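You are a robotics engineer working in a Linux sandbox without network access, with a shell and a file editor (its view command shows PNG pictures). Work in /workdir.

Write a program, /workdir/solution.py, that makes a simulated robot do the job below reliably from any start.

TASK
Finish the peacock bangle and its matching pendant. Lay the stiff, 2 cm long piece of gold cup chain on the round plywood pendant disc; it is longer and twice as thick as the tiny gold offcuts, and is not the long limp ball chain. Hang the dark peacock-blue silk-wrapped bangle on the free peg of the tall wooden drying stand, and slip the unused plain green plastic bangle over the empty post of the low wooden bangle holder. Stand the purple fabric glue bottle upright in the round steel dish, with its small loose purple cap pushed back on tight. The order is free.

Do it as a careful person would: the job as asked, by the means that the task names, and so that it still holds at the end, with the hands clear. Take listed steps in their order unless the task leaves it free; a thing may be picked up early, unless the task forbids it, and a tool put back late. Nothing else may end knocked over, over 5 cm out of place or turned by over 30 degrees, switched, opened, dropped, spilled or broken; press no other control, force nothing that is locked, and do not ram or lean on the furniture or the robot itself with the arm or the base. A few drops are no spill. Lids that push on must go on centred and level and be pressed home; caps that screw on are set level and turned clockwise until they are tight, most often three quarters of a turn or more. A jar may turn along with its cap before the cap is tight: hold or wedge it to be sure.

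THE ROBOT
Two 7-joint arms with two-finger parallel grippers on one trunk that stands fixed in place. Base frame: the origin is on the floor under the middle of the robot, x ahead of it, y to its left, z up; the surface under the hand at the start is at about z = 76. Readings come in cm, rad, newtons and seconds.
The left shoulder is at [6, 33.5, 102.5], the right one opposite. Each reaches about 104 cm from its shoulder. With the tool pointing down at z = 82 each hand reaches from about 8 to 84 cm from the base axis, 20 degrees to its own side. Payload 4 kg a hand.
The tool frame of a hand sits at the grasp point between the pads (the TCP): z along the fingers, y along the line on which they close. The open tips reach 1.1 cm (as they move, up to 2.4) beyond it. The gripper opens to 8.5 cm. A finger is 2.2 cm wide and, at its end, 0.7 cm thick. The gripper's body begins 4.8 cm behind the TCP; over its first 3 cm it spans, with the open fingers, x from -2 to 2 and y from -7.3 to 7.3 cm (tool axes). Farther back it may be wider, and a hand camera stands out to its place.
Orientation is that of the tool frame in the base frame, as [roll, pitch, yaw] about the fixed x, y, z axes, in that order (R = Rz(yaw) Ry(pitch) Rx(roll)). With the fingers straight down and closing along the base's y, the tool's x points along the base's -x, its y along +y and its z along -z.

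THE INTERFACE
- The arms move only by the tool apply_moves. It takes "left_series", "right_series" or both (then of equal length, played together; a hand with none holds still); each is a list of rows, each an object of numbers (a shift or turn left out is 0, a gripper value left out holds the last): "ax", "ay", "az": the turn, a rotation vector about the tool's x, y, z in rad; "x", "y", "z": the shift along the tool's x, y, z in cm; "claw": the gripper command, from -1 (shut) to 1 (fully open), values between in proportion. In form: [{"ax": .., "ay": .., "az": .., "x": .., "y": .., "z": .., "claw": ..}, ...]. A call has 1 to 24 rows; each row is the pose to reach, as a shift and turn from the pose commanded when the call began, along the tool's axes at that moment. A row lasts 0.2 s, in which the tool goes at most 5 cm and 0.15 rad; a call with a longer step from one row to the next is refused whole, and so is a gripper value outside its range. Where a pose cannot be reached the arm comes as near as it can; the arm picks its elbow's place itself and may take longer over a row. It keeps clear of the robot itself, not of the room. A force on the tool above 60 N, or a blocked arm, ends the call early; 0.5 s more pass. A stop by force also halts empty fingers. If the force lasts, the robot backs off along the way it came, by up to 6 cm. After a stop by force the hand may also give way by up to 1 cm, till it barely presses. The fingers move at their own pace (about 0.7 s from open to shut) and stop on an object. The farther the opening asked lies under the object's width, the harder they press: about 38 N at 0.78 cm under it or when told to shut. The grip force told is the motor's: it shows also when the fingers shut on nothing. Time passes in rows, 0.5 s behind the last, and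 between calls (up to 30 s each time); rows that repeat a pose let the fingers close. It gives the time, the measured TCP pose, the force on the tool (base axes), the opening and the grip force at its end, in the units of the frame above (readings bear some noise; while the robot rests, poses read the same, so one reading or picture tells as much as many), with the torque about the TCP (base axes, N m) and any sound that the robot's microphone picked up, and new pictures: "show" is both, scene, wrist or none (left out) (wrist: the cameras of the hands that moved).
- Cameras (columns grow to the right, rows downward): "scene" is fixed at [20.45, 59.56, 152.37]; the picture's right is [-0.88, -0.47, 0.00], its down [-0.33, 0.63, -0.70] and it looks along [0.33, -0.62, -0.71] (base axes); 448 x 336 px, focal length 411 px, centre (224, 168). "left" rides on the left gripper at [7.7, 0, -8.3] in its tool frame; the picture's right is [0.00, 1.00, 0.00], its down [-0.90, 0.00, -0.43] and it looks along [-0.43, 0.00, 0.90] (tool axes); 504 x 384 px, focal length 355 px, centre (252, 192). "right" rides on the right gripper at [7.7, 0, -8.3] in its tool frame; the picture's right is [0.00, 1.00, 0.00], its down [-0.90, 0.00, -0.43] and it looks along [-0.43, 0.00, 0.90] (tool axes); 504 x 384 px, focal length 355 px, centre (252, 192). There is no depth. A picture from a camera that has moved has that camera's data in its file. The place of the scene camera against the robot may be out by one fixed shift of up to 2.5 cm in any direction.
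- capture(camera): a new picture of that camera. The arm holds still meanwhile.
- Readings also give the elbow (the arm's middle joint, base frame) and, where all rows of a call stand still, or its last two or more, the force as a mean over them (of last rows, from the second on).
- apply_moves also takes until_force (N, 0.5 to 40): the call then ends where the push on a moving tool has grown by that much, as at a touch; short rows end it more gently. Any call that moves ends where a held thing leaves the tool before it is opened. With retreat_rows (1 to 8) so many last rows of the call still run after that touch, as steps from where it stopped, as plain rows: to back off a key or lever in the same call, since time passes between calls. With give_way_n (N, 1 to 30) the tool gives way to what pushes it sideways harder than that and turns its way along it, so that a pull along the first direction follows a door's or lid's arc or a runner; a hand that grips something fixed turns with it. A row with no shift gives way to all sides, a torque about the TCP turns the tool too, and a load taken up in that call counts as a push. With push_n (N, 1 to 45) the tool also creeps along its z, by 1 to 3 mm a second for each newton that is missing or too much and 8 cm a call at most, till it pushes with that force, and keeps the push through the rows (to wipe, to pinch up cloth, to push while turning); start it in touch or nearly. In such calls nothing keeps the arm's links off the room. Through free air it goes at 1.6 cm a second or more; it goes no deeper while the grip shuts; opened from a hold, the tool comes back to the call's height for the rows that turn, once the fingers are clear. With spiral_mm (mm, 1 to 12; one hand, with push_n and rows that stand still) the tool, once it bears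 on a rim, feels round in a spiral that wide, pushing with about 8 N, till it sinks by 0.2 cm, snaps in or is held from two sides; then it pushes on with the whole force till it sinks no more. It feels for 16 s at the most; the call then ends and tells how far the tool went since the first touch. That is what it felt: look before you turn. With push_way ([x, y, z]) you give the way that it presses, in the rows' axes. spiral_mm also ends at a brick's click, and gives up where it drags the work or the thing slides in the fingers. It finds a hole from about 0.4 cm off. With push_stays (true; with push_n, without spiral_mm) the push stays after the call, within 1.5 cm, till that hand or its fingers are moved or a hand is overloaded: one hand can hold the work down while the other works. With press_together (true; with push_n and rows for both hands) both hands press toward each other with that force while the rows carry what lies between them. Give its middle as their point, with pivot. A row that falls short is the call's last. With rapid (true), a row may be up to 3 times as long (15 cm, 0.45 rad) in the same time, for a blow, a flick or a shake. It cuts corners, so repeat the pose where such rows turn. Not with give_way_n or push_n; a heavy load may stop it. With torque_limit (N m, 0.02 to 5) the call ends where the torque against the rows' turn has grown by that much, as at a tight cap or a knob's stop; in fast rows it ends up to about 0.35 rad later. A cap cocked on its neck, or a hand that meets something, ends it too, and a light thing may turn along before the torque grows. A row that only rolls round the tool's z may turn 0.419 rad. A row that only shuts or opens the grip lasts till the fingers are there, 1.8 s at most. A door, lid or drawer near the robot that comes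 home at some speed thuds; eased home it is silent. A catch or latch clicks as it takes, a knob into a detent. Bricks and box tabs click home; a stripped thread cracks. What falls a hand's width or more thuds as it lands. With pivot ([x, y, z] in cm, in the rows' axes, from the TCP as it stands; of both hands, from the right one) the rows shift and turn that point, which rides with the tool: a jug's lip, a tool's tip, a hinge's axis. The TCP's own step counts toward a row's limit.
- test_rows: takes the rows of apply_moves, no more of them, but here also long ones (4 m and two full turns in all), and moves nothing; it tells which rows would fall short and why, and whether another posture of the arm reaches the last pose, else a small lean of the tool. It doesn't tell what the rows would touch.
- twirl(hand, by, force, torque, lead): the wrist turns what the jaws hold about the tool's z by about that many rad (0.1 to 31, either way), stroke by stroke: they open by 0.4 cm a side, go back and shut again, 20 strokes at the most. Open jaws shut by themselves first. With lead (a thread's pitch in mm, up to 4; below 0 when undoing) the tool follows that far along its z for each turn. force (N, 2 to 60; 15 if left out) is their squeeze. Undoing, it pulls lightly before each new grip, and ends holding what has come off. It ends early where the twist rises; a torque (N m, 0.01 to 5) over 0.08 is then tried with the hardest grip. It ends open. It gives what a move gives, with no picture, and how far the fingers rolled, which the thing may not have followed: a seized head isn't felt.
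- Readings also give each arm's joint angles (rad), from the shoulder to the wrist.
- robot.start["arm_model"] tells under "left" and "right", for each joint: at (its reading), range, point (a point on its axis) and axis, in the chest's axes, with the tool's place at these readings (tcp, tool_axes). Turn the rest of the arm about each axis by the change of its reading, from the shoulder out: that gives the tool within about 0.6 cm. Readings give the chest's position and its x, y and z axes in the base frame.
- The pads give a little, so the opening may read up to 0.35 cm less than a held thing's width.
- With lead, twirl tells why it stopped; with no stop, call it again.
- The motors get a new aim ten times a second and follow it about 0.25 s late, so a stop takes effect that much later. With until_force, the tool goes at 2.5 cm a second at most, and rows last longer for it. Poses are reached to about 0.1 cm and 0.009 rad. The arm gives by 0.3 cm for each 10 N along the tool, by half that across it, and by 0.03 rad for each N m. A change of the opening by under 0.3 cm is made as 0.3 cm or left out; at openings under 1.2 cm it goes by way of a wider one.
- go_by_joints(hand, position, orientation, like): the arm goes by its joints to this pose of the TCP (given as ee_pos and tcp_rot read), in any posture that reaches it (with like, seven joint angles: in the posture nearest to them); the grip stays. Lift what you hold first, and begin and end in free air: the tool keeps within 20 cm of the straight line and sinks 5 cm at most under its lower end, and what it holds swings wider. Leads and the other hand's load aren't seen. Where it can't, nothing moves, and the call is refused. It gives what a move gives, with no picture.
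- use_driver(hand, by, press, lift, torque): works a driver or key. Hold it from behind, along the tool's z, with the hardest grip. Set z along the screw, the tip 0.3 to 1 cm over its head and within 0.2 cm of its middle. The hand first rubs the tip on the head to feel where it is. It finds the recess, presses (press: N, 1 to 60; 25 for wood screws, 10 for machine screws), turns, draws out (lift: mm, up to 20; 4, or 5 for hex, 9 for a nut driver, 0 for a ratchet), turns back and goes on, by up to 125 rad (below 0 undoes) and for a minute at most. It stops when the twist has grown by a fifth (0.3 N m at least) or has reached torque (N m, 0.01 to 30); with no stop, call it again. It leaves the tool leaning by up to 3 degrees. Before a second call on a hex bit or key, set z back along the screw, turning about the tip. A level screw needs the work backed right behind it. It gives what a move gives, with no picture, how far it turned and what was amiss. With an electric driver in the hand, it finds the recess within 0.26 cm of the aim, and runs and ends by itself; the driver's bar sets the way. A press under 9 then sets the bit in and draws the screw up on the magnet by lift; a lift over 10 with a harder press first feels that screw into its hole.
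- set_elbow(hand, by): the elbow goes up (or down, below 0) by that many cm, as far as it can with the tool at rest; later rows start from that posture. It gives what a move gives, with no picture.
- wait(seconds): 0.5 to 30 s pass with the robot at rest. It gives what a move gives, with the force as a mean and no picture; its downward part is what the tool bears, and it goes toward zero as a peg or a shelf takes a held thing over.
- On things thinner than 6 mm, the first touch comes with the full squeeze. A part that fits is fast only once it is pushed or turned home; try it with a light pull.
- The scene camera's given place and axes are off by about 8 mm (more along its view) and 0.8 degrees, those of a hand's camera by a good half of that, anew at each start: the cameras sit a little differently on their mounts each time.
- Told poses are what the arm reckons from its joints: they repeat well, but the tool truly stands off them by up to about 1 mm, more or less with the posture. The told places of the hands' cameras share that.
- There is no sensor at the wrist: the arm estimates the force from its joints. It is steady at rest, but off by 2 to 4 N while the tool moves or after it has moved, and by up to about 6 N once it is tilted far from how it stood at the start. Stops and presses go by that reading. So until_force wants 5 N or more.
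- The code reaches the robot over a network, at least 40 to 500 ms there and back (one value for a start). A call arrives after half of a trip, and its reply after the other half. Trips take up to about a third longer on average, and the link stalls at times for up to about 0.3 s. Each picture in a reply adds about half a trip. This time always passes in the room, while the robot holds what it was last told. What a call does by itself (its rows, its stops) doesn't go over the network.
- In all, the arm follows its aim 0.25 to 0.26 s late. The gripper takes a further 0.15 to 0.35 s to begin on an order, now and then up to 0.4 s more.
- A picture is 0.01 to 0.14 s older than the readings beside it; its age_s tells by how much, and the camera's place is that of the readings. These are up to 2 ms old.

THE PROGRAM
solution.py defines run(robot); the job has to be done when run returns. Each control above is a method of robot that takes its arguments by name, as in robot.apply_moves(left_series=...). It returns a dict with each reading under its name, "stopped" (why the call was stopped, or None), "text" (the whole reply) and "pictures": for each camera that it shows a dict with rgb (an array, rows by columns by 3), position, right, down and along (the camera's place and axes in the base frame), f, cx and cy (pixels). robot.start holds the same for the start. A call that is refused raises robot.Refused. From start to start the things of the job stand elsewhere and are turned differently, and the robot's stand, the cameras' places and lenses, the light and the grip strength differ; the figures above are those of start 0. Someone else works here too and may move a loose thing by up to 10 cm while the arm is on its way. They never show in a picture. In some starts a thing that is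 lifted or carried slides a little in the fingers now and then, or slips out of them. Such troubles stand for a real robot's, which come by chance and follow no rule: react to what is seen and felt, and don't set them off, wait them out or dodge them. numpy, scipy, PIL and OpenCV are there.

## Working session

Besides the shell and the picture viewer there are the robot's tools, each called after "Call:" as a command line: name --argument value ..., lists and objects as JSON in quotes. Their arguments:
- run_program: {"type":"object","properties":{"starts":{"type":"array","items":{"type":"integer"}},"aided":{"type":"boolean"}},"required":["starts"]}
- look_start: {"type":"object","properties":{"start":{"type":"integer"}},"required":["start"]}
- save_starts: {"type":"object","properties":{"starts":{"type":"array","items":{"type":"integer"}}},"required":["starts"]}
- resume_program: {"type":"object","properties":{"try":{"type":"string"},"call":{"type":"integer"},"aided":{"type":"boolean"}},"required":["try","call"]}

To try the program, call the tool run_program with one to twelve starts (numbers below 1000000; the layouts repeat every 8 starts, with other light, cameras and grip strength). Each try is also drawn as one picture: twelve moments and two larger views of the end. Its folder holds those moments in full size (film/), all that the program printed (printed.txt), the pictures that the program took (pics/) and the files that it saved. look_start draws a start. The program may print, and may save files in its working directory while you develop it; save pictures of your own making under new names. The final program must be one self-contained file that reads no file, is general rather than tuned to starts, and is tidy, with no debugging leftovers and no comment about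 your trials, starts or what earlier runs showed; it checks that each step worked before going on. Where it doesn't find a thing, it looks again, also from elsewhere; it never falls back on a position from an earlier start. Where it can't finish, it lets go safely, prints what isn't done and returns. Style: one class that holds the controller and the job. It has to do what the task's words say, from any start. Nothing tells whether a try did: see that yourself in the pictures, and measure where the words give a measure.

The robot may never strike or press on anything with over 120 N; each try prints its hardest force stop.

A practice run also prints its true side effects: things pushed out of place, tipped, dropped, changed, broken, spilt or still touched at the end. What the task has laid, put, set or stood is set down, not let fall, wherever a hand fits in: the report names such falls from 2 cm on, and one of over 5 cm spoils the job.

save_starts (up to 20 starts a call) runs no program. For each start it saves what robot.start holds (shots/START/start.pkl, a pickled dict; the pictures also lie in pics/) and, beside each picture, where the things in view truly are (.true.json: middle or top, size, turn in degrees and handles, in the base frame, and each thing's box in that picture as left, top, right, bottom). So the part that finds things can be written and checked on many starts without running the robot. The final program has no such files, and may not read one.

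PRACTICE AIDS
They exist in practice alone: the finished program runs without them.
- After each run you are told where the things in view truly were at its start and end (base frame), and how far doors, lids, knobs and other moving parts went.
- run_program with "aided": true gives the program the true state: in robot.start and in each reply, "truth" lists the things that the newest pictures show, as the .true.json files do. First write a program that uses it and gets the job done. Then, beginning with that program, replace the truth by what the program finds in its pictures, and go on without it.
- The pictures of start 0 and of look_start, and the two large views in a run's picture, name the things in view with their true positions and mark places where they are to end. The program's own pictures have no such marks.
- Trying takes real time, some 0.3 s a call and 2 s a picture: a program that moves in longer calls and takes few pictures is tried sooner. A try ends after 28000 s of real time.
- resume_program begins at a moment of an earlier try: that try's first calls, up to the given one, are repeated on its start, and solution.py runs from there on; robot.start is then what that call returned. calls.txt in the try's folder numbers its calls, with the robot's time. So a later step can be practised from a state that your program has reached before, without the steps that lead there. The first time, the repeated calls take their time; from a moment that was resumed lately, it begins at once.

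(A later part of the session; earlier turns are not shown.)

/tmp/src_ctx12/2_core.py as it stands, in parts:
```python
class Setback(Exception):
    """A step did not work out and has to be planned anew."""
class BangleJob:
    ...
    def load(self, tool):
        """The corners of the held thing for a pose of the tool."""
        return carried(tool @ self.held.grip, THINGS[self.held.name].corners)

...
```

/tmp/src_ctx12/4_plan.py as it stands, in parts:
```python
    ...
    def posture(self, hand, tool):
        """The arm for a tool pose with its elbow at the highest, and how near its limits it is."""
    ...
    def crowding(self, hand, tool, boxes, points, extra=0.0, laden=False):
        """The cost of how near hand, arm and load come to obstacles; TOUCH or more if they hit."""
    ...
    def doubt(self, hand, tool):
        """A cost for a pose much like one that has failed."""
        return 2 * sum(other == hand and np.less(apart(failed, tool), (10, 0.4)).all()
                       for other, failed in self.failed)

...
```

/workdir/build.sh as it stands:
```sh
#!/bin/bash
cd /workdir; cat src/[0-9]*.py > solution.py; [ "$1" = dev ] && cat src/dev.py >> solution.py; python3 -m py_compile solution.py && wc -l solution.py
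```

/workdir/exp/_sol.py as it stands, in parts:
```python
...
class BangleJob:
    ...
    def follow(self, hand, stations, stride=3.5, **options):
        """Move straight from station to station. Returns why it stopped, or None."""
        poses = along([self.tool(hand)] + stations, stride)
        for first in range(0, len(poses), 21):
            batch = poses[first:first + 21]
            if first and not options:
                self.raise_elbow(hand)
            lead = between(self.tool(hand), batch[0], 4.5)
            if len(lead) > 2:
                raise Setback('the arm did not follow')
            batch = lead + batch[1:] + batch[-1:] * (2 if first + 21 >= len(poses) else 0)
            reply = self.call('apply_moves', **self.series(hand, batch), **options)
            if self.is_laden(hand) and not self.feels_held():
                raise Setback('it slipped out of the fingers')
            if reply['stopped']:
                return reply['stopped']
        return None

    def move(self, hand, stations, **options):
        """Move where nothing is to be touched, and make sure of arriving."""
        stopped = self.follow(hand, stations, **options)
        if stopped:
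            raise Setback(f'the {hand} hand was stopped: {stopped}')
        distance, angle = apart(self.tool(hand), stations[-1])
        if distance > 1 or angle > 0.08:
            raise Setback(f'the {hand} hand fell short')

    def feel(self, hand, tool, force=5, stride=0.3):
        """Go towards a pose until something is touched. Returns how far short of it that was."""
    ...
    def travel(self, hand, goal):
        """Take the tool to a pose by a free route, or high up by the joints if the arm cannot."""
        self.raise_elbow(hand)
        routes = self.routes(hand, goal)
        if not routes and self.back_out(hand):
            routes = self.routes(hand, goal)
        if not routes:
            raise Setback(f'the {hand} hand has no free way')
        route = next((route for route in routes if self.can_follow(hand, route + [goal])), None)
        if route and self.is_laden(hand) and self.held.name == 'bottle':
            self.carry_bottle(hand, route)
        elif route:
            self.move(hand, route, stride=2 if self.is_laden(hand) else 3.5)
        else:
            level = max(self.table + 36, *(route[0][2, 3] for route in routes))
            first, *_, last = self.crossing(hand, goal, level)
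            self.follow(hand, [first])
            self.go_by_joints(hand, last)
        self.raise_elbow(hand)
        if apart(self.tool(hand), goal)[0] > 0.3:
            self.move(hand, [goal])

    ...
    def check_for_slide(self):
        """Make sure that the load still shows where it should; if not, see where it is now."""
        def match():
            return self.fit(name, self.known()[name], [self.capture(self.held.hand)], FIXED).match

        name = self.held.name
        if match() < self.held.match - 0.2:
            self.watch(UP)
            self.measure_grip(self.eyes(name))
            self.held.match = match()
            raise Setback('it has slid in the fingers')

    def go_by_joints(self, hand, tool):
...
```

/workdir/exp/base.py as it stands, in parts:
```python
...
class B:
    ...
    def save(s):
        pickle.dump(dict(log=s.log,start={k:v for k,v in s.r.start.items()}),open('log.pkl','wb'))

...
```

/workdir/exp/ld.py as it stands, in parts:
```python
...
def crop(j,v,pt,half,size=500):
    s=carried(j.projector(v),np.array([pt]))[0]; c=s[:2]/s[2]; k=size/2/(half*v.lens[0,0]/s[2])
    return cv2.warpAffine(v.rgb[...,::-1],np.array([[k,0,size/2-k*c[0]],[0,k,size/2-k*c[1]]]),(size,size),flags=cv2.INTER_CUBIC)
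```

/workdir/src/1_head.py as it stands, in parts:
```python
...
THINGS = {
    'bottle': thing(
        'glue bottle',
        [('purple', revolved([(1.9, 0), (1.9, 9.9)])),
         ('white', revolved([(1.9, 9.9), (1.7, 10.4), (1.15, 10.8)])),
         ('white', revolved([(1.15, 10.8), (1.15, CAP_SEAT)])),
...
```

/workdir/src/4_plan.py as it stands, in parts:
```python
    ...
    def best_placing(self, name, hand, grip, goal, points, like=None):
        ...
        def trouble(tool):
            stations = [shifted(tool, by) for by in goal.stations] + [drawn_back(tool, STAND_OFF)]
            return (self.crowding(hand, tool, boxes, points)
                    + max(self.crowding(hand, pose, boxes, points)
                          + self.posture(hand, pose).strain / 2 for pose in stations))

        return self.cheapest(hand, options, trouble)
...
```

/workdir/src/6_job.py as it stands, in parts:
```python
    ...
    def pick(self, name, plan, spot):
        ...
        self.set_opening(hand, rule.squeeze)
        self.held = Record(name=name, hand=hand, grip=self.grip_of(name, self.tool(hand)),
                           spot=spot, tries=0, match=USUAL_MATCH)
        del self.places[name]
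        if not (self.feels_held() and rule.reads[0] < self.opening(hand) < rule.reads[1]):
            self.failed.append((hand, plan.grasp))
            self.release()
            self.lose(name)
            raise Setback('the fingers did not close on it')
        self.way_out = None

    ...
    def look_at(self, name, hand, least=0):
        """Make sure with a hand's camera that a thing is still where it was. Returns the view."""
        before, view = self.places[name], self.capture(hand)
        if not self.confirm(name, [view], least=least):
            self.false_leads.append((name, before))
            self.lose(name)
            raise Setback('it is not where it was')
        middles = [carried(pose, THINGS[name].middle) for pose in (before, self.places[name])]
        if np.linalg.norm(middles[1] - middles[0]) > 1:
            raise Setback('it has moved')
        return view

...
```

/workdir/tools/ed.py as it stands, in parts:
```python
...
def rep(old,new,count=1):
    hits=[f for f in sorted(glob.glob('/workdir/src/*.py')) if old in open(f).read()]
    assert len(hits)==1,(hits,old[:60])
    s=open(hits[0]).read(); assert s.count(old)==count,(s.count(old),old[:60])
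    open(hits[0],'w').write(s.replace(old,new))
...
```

View /workdir/runs/070_start97/film.png

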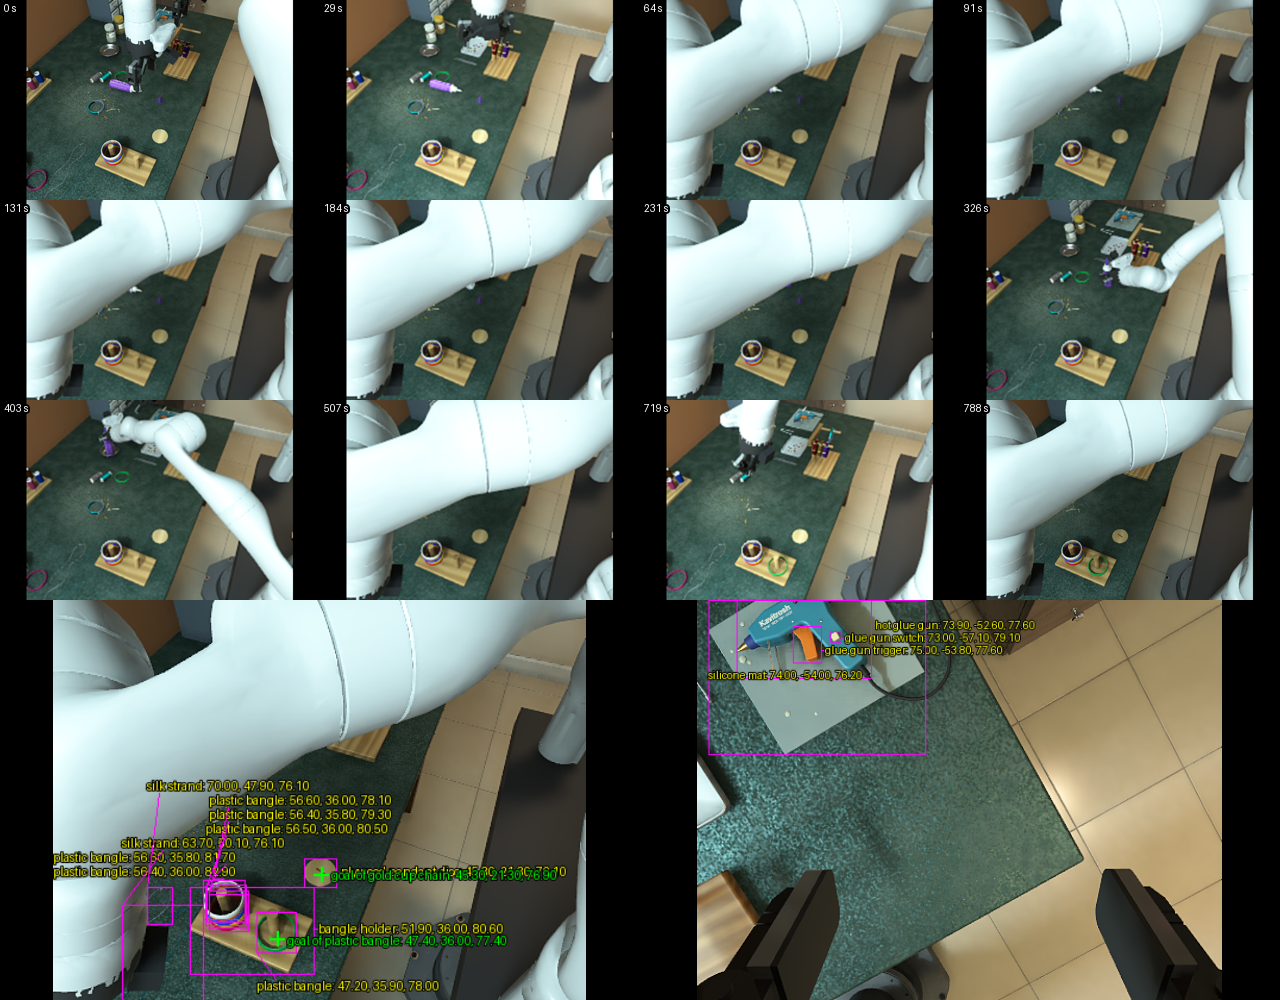

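View /workdir/runs/070_start96/film.png

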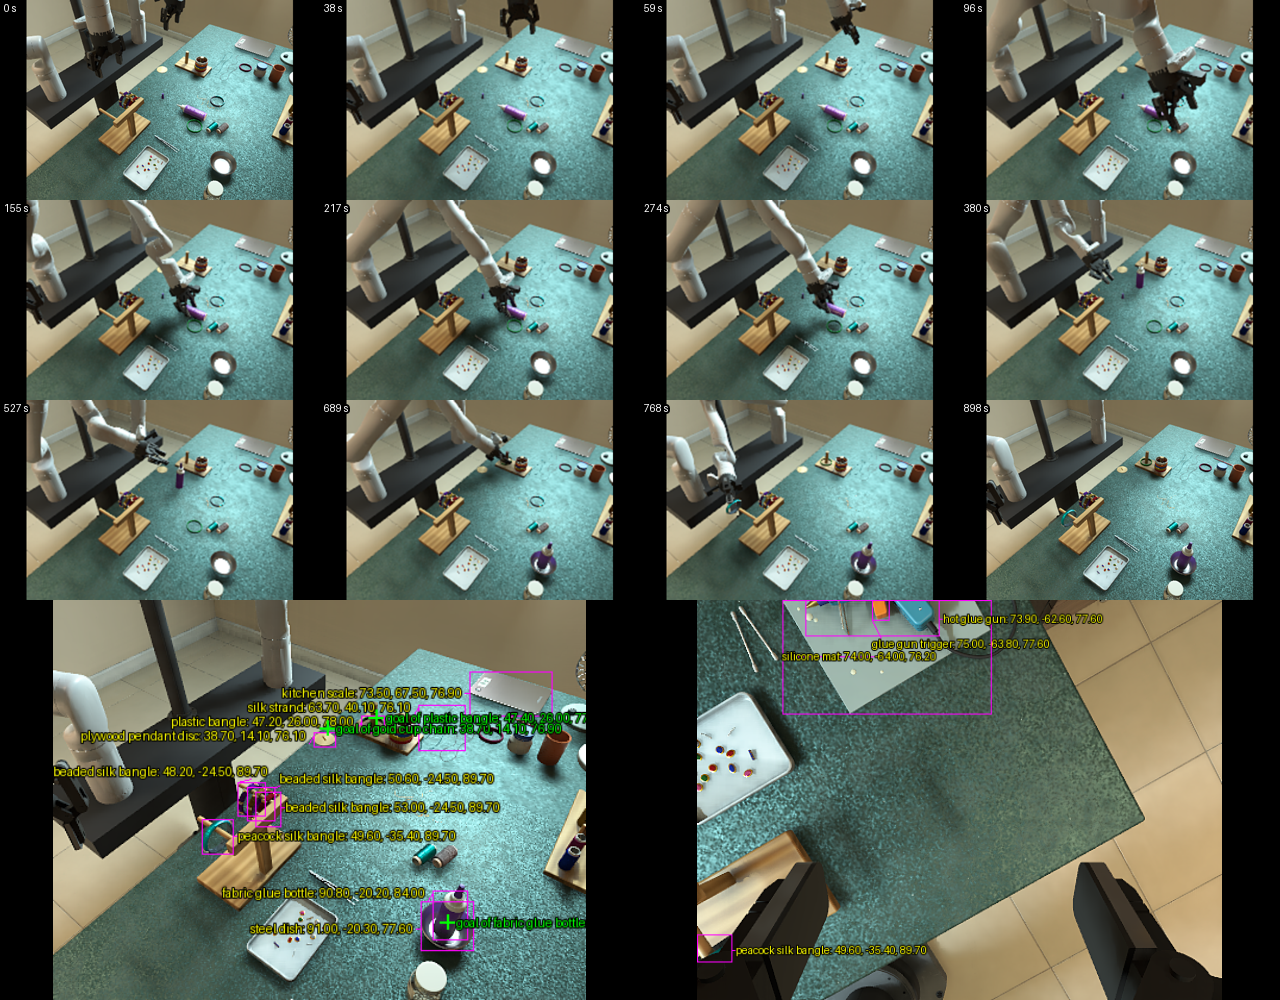

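```bash
cd /workdir && cat > tools/ends.py <<'EOF'
"""ends.py RUN : the last three hand pictures (chain, peacock, bottle) of each try -> view/e*.png"""
import sys, glob, os
from PIL import Image, ImageDraw
run=sys.argv[1]
dirs=sorted(glob.glob(f'/workdir/runs/{run}_start*'), key=lambda d:int(d.split('start')[-1]))
W,H=320,244
for k in range(0,len(dirs),6):
    part=dirs[k:k+6]
    im=Image.new('RGB',(6*W*2//2,H*3))
    for i,d in enumerate(part):
        pics=sorted(p for p in glob.glob(d+'/pics/*.png'))[-3:]
        for j,p in enumerate(pics):
            a=Image.open(p).convert('RGB')
            if j==0: a=a.crop((102,110,402,339))
            else: a=a.crop((92,70,412,314))
            a=a.resize((W,H),Image.LANCZOS)
            ImageDraw.Draw(a).text((4,4),d.split('_')[-1]+' '+os.path.basename(p),fill=(255,255,0))
            im.paste(a,(i*W,j*H))
    im.save(f'/workdir/view/e{k//6}.png')
EOF
python3 tools/ends.py 070; ls view/e*.png; cmp solution.py runs/070_start94/solution.py && echo same
```

```text
view/e0.png
view/e1.png
same
```

View /workdir/view/e0.png

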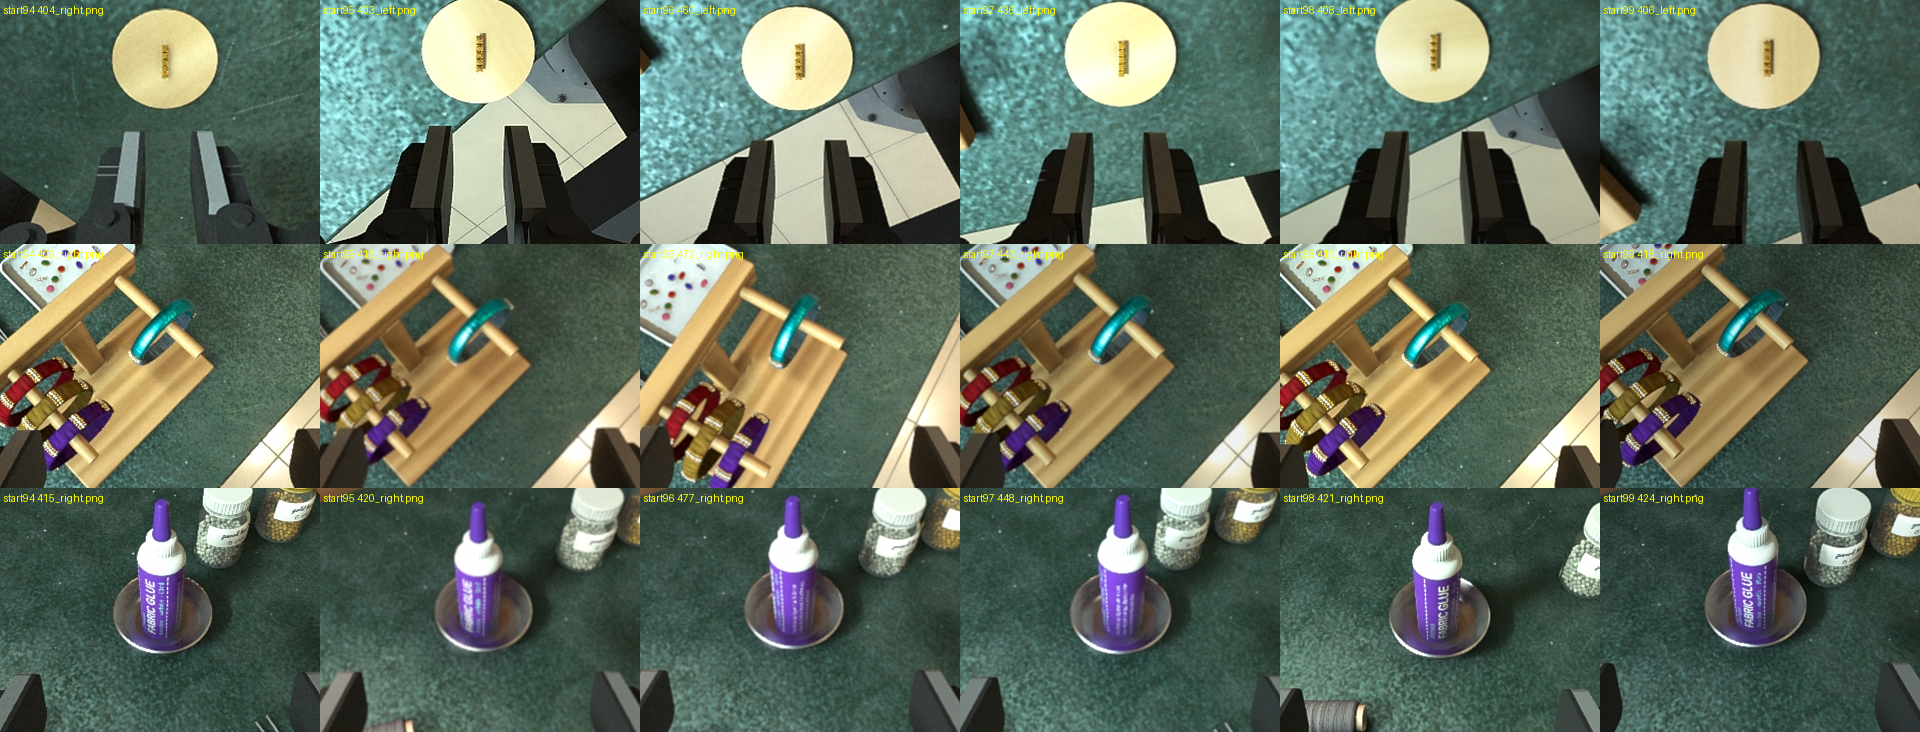

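View /workdir/view/e1.png

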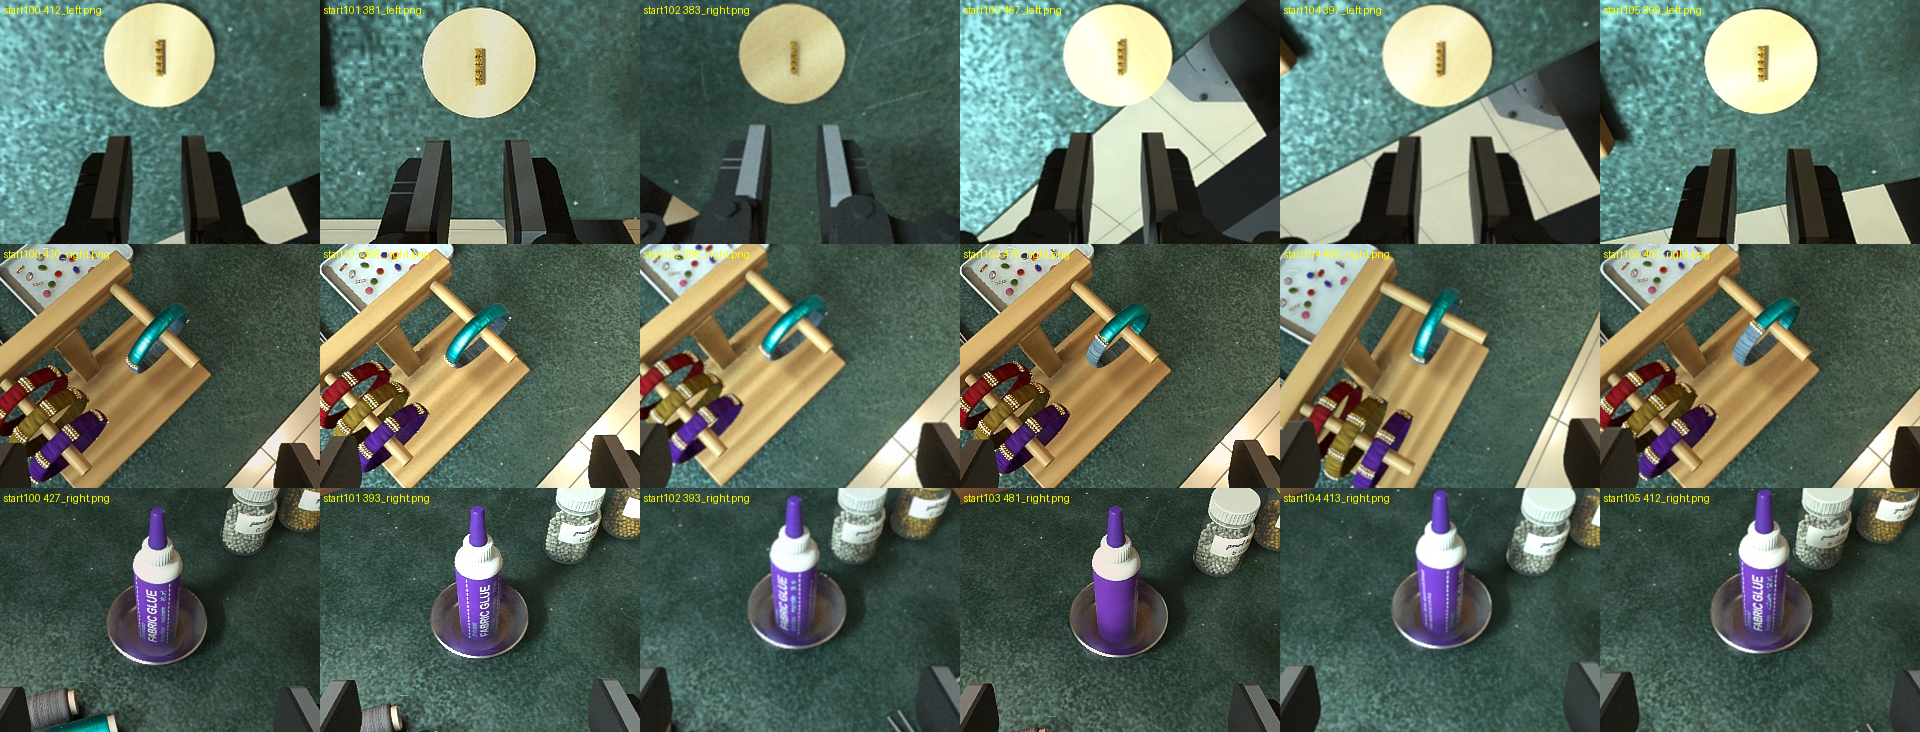

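```bash
cd /workdir && cat runs/070_start96/printed.txt; awk '$2>280 && $2<560' runs/070_start96/calls.txt | awk '{printf "%s:%s:%s ", $1,$2,substr($4,1,5)} END{print ""}'; ls runs/070_start96/pics | grep png | tr '\n' ' '; cat tools/sheet.py
```

```text
glue cap: it slipped out of the fingers
glue cap: the left hand was stopped: stopped in row 3 (left hand): the held thing left the tool; the commanded pose is now the measured one
glue cap: the right hand was stopped: stopped in row 5 (right hand): the held thing left the tool; the commanded pose is now the measured one
glue cap: the right hand fell short
glue cap: the fingers met something
The job is done.
144:280.9:apply 145:281.2:captu 146:283.3:apply 147:283.7:captu 148:285.7:apply 149:286.1:captu 150:288.2:apply 151:288.6:captu 152:290.7:apply 153:291.1:captu 154:293.2:apply 155:293.5:captu 156:295.6:apply 157:295.9:captu 158:298.2:apply 159:298.5:captu 160:302.1:apply 161:303.5:apply 162:305.8:apply 163:306.3:test_ 164:311.4:apply 165:316.5:apply 166:317.9:apply 167:322.1:go_by 168:324.1:apply 169:324.9:test_ 170:329.9:apply 171:332.1:apply 172:333.9:apply 173:334.3:captu 174:335.1:test_ 175:340.3:apply 176:342.2:apply 177:342.6:captu 178:343.4:test_ 179:346.7:apply 180:347.0:captu 181:351.5:test_ 182:356.8:apply 183:358.4:apply 184:358.9:test_ 185:364.2:apply 186:367.0:set_e 187:371.3:apply 188:371.6:captu 189:373.1:apply 190:375.0:wait 191:376.8:apply 192:379.9:test_ 193:385.0:apply 194:387.0:set_e 195:390.0:apply 196:391.1:apply 197:391.6:test_ 198:397.4:apply 199:400.6:apply 200:400.9:captu 201:402.4:apply 202:404.7:apply 203:406.5:wait 204:408.6:apply 205:412.1:test_ 206:417.3:apply 207:419.4:set_e 208:422.1:apply 209:423.8:apply 210:424.3:test_ 211:429.7:apply 212:432.8:apply 213:433.1:captu 214:435.0:apply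 215:438.2:apply 216:438.5:captu 217:440.2:apply 218:441.6:apply 219:443.5:apply 220:446.4:set_e 221:450.8:test_ 222:455.2:apply 223:456.9:apply 224:457.2:captu 225:459.0:apply 226:461.3:apply 227:462.1:test_ 228:467.2:apply 229:470.4:set_e 230:474.6:apply 231:476.7:set_e 232:478.9:apply 233:479.3:captu 234:479.8:captu 235:481.8:apply 236:482.1:captu 237:482.6:captu 238:484.5:apply 239:487.2:apply 240:489.7:apply 241:490.0:captu 242:490.6:captu 243:492.4:apply 244:493.8:apply 245:495.3:apply 246:496.8:apply 247:498.2:apply 248:499.6:apply 249:501.1:apply 250:503.3:apply 251:505.1:wait 252:505.5:captu 253:506.0:captu 254:509.2:test_ 255:515.3:apply 256:517.5:set_e 257:519.0:apply 258:520.6:apply 259:521.1:test_ 260:526.6:apply 261:528.2:apply 262:528.6:captu 263:530.5:apply 264:533.7:apply 265:534.0:captu 266:535.7:apply 267:537.9:apply 268:539.7:apply 269:547.8:test_ 270:548.2:captu 271:550.2:apply 272:550.6:captu 273:552.8:apply 274:553.1:captu 275:555.2:apply 276:555.5:captu 277:557.6:apply 278:558.0:captu 
000_left.png 000_right.png 000_scene.png 015_left.png 020_left.png 025_left.png 030_left.png 034_left.png 037_left.png 042_left.png 046_left.png 054_right.png 059_right.png 064_right.png 069_right.png 073_right.png 076_right.png 081_right.png 085_right.png 098_left.png 102_left.png 119_right.png 126_right.png 129_right.png 135_right.png 139_right.png 148_right.png 152_right.png 156_right.png 161_right.png 165_right.png 171_right.png 173_right.png 175_right.png 177_right.png 179_right.png 181_right.png 184_right.png 186_right.png 188_right.png 190_right.png 192_right.png 208_left.png 213_left.png 216_left.png 225_right.png 239_right.png 253_left.png 256_left.png 265_left.png 275_left.png 276_right.png 278_left.png 279_right.png 283_left.png 284_right.png 295_left.png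 296_right.png 306_right.png 309_right.png 314_right.png 316_right.png 318_right.png 321_right.png 323_right.png 325_right.png 327_right.png 329_right.png 331_right.png 333_right.png 335_right.png 337_right.png 346_left.png 347_right.png 351_left.png 352_right.png 356_left.png 357_right.png 372_right.png 375_right.png 379_right.png 383_right.png 388_right.png 392_right.png 400_left.png 403_left.png 419_left.png 420_right.png 424_left.png 425_right.png 429_left.png 430_right.png 441_left.png 444_left.png 452_left.png 456_left.png 460_left.png 472_right.png 477_right.png import sys, cv2, numpy as np
def sheet(ims,out,cols=3,size=(504,384),labels=None):
    ims=[cv2.resize(i,size,interpolation=cv2.INTER_AREA if i.shape[1]>size[0] else cv2.INTER_CUBIC) for i in ims]
    if labels:
        for i,l in zip(ims,labels): cv2.putText(i,str(l),(4,14),0,0.5,(0,255,255),1,cv2.LINE_AA)
    while len(ims)%cols: ims.append(np.zeros_like(ims[0]))
    cv2.imwrite(out,np.vstack([np.hstack(ims[k:k+cols]) for k in range(0,len(ims),cols)]))
if __name__=='__main__':
    fs=sys.argv[3:]
    sheet([cv2.imread(f) for f in fs],sys.argv[1],int(sys.argv[2]),labels=[f.split('/')[-1] for f in fs])
```

```bash
cd /workdir && P=runs/070_start96/pics; python3 tools/sheet.py view/a.png 4 $P/192_right.png $P/208_left.png $P/213_left.png $P/216_left.png $P/225_right.png $P/239_right.png $P/253_left.png $P/256_left.png; python3 - <<'EOF'
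import json
for n in ('192_right','225_right','239_right','253_left','256_left'):
    j=json.load(open(f'/workdir/runs/070_start96/pics/{n}.json'))
    print(n,{k:(v if not isinstance(v,list) else [round(x,2) for x in v]) for k,v in j.items() if k in('position','along','down')})
EOF
```

```text
192_right {'position': [42.07, 11.28, 84.92], 'down': [0.13, -0.03, 0.99], 'along': [0.96, -0.26, -0.13]}
225_right {'position': [40.73, -3.92, 95.43], 'down': [-0.87, -0.0, -0.49], 'along': [0.49, -0.0, -0.87]}
239_right {'position': [40.88, -3.94, 95.41], 'down': [-0.87, 0.0, -0.5], 'along': [0.5, 0.0, -0.87]}
253_left {'position': [45.99, 1.95, 96.86], 'down': [-0.66, 0.66, -0.37], 'along': [0.26, -0.26, -0.93]}
256_left {'position': [50.56, -2.71, 90.72], 'down': [-0.66, 0.66, -0.37], 'along': [0.26, -0.26, -0.93]}
```

View /workdir/view/a.png

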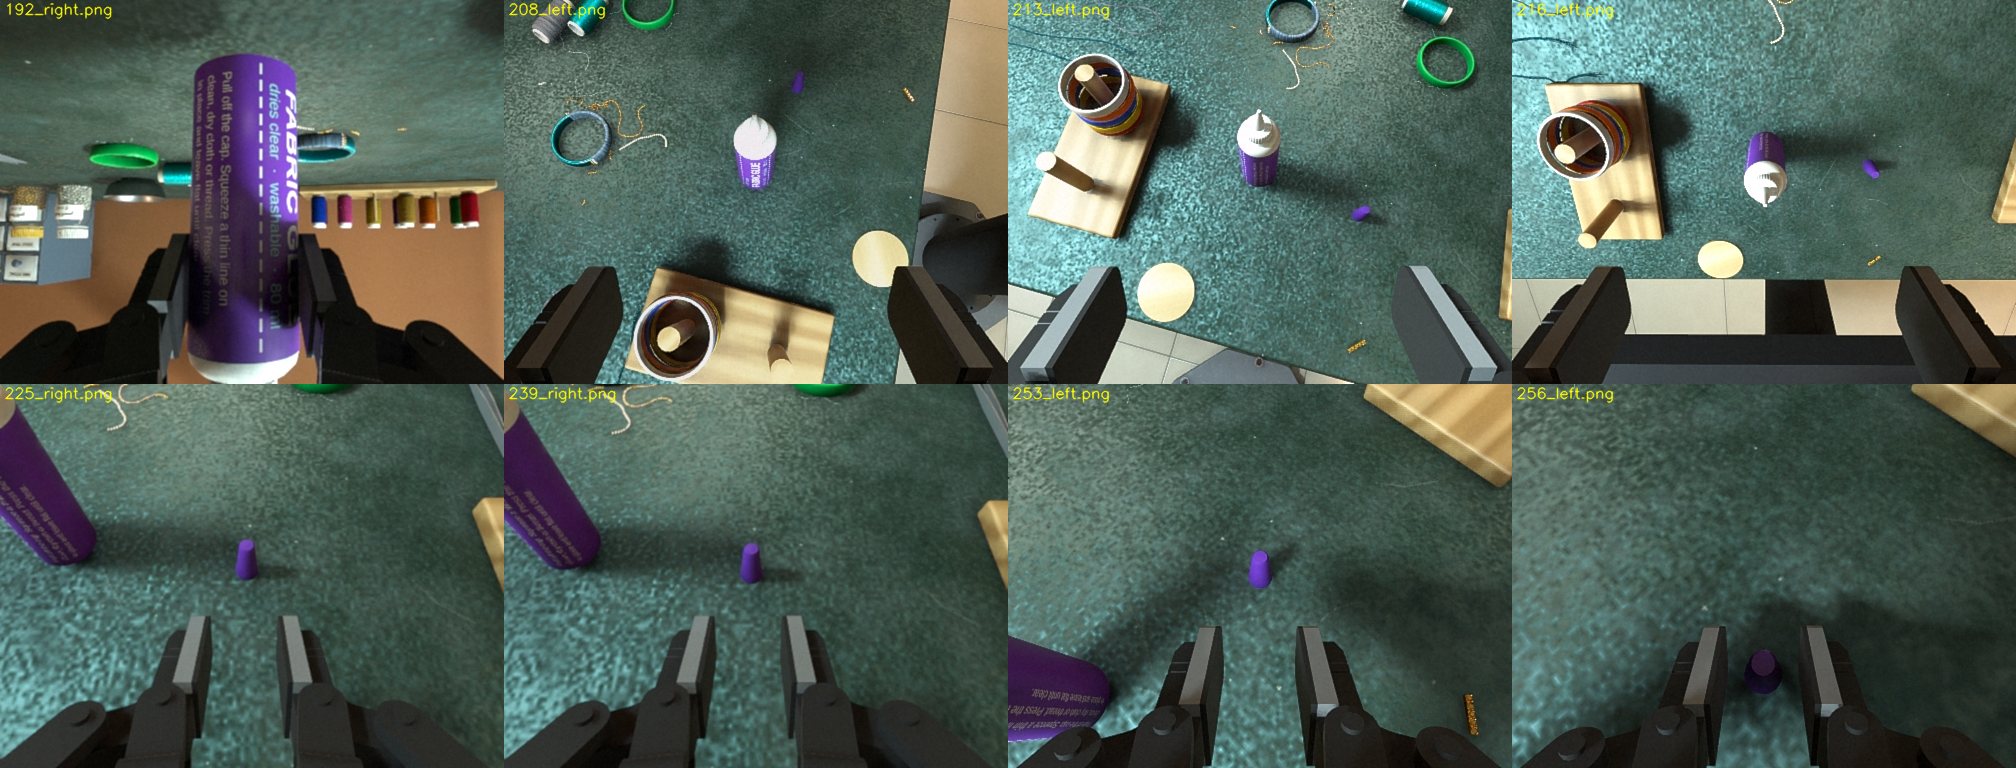

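```bash
cd /workdir && cp solution.py /tmp/solution_070.py; grep -h -o -E "^[a-z ]+: .*" runs/06[0-9]_*/printed.txt runs/05[0-9]_*/printed.txt runs/070_*/printed.txt | cut -c1-90 | sort | uniq -c | sort -rn | head -50
```

```text
     30 green bangle: a thread had to be laid aside first
     28 green: a thread had to be laid aside first
     14 peacock bangle: the peacock bangle is not to be found
     14 green bangle: a thread hangs on it
      9 glue cap: it slipped out of the fingers
      8 peacock bangle: the right hand has no free way
      6 peacock bangle: it slipped out of the fingers
      6 glue cap: the left hand fell short
      6 cup chain: it slipped out of the fingers
      5 cup chain: it is not where it was
      4 peacock bangle: it is not where it was
      4 glue cap: it met something on its way in
      3 green bangle: it is not where it was
      3 glue cap: no hand can get at the glue bottle
      3 glue cap: it has slid in the fingers
      3 glue bottle: it has slid in the fingers
      2 letting go: the right hand has no free way
      2 glue cap: the fingers met something
      2 glue cap: it is not over its place
      2 glue cap: it cannot be put in its place like this
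      2 bottle: the left hand fell short
      2 bottle: it has slid in the fingers
      1 lift: a thread hangs on it
      1 green: it is not where it was
      1 green bangle: it slipped out of the fingers
      1 green bangle: it has moved
      1 glue cap: the right hand was stopped: stopped in row 5 (right hand): the held thing left t
      1 glue cap: the right hand was stopped: stopped in row 3 (right hand): the held thing left t
      1 glue cap: the right hand fell short
      1 glue cap: the left hand was stopped: stopped in row 3 (left hand): the held thing left the
      1 glue cap: the glue bottle has gone
      1 cup chain: the fingers did not close on it
      1 cap: it met something on its way in
      1 bottle: dropped on purpose
```

```bash
cd /workdir && grep -c "fell short" runs/0[4-7]*/printed.txt | grep -v ":0"; grep -c "no free way" runs/0[4-7]*/printed.txt | grep -v ":0"; for r in $(grep -l "glue cap: the left hand fell short" runs/0[5-6]*/printed.txt); do echo $r; cat $r | cut -c1-100; done
```

```text
runs/050_start53/printed.txt:2
runs/052_start61/printed.txt:6
runs/067_start84/printed.txt:2
runs/070_start96/printed.txt:1
runs/057_start66/printed.txt:10
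runs/052_start61/printed.txt
glue cap: the left hand fell short
glue cap: the left hand fell short
glue cap: the left hand fell short
glue cap: the left hand fell short
glue cap: the left hand fell short
glue cap: the left hand fell short
solution.py:1222: UserWarning: Gimbal lock detected. Setting third angle to zero since it is not pos
  self.travel(hand, tool)
green bangle: it slipped out of the fingers
cup chain: it slipped out of the fingers
The job is done.
```

```bash
cd /workdir && python3 - <<'EOF'
import sys
sys.path.insert(0,'tools')
from ed import *
rep("""        if distance > 1 or angle > 0.08:
            raise Setback(f'the {hand} hand fell short')
""","""        if distance > 1 or angle > 0.08:
            self.failed.append((hand, stations[-1]))
            raise Setback(f'the {hand} hand fell short')
""")
rep("""        if not routes:
            raise Setback(f'the {hand} hand has no free way')
""","""        if not routes:
            self.failed.append((hand, goal))
            raise Setback(f'the {hand} hand has no free way')
""")
rep("""                    + max(self.crowding(hand, pose, boxes, points)
                          + self.posture(hand, pose).strain / 2 for pose in stations))
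""","""                    + max(self.crowding(hand, pose, boxes, points) + self.doubt(hand, pose)
                          + self.posture(hand, pose).strain / 2 for pose in stations))
""")
rep("""                raise Setback('it slipped out of the fingers')
""","""                raise Setback(f'the {THINGS[self.held.name].title} slipped out of the fingers')
""")
rep("""            raise Setback('it has slid in the fingers')
""","""            raise Setback(f'the {THINGS[name].title} has slid in the fingers')
""")
rep("""            raise Setback('it is not where it was')
""","""            raise Setback(f'the {THINGS[name].title} is not where it was')
""")
rep("""            raise Setback('it has moved')
""","""            raise Setback(f'the {THINGS[name].title} has moved')
""")
rep("""            raise Setback('the fingers did not close on it')
""","""            raise Setback(f'the fingers did not close on the {THINGS[name].title}')
""")
rep("""        if stopped:
            raise Setback(f'the {hand} hand was stopped: {stopped}')
""","""        if stopped:
            raise Setback(f'the {hand} hand {stopped}')
""") if False else None
EOF
grep -n "failed" src/*.py; cat src/dev.py | sed -n 1,90p | grep -n -i -E "setback|attempt|slipped" 
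```

```text
src/2_core.py:28:        self.failed = []                                     # hands and poses that did not work
src/4_plan.py:210:        """A cost for a pose much like one that has failed."""
src/4_plan.py:211:        return 2 * sum(other == hand and np.less(apart(failed, tool), (10, 0.4)).all()
src/4_plan.py:212:                       for other, failed in self.failed)
src/5_move.py:40:            self.failed.append((hand, stations[-1]))
src/5_move.py:159:            self.failed.append((hand, goal))
src/6_job.py:12:            self.failed.append((hand, tool))
src/6_job.py:117:            self.failed.append((hand, plan.grasp))
src/6_job.py:128:            self.failed.append((hand, plan.grasp))
68:    def attempt(self, title, step, *a):
69:        if step == self.recover: return super().attempt(title, step, *a)
73:                self.note('SETBACK', title, e); raise
74:        return super().attempt(title, logged, *a)
```

```bash
cd /workdir && ./build.sh && awk 'length>100' solution.py; python3 -c "import ast;ast.parse(open('solution.py').read())" && diff /tmp/solution_070.py solution.py
```

```text
1722 solution.py
1015c1015
<                     + max(self.crowding(hand, pose, boxes, points)
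---
>                     + max(self.crowding(hand, pose, boxes, points) + self.doubt(hand, pose)
1110c1110
<                 raise Setback('it slipped out of the fingers')
---
>                 raise Setback(f'the {THINGS[self.held.name].title} slipped out of the fingers')
1121a1122
>             self.failed.append((hand, stations[-1]))
1239a1241
>             self.failed.append((hand, goal))
1274c1276
<             raise Setback('it has slid in the fingers')
---
>             raise Setback(f'the {THINGS[name].title} has slid in the fingers')
1436c1438
<             raise Setback('the fingers did not close on it')
---
>             raise Setback(f'the fingers did not close on the {THINGS[name].title}')
1482c1484
<             raise Setback('it is not where it was')
---
>             raise Setback(f'the {THINGS[name].title} is not where it was')
1485c1487
<             raise Setback('it has moved')
---
>             raise Setback(f'the {THINGS[name].title} has moved')
```

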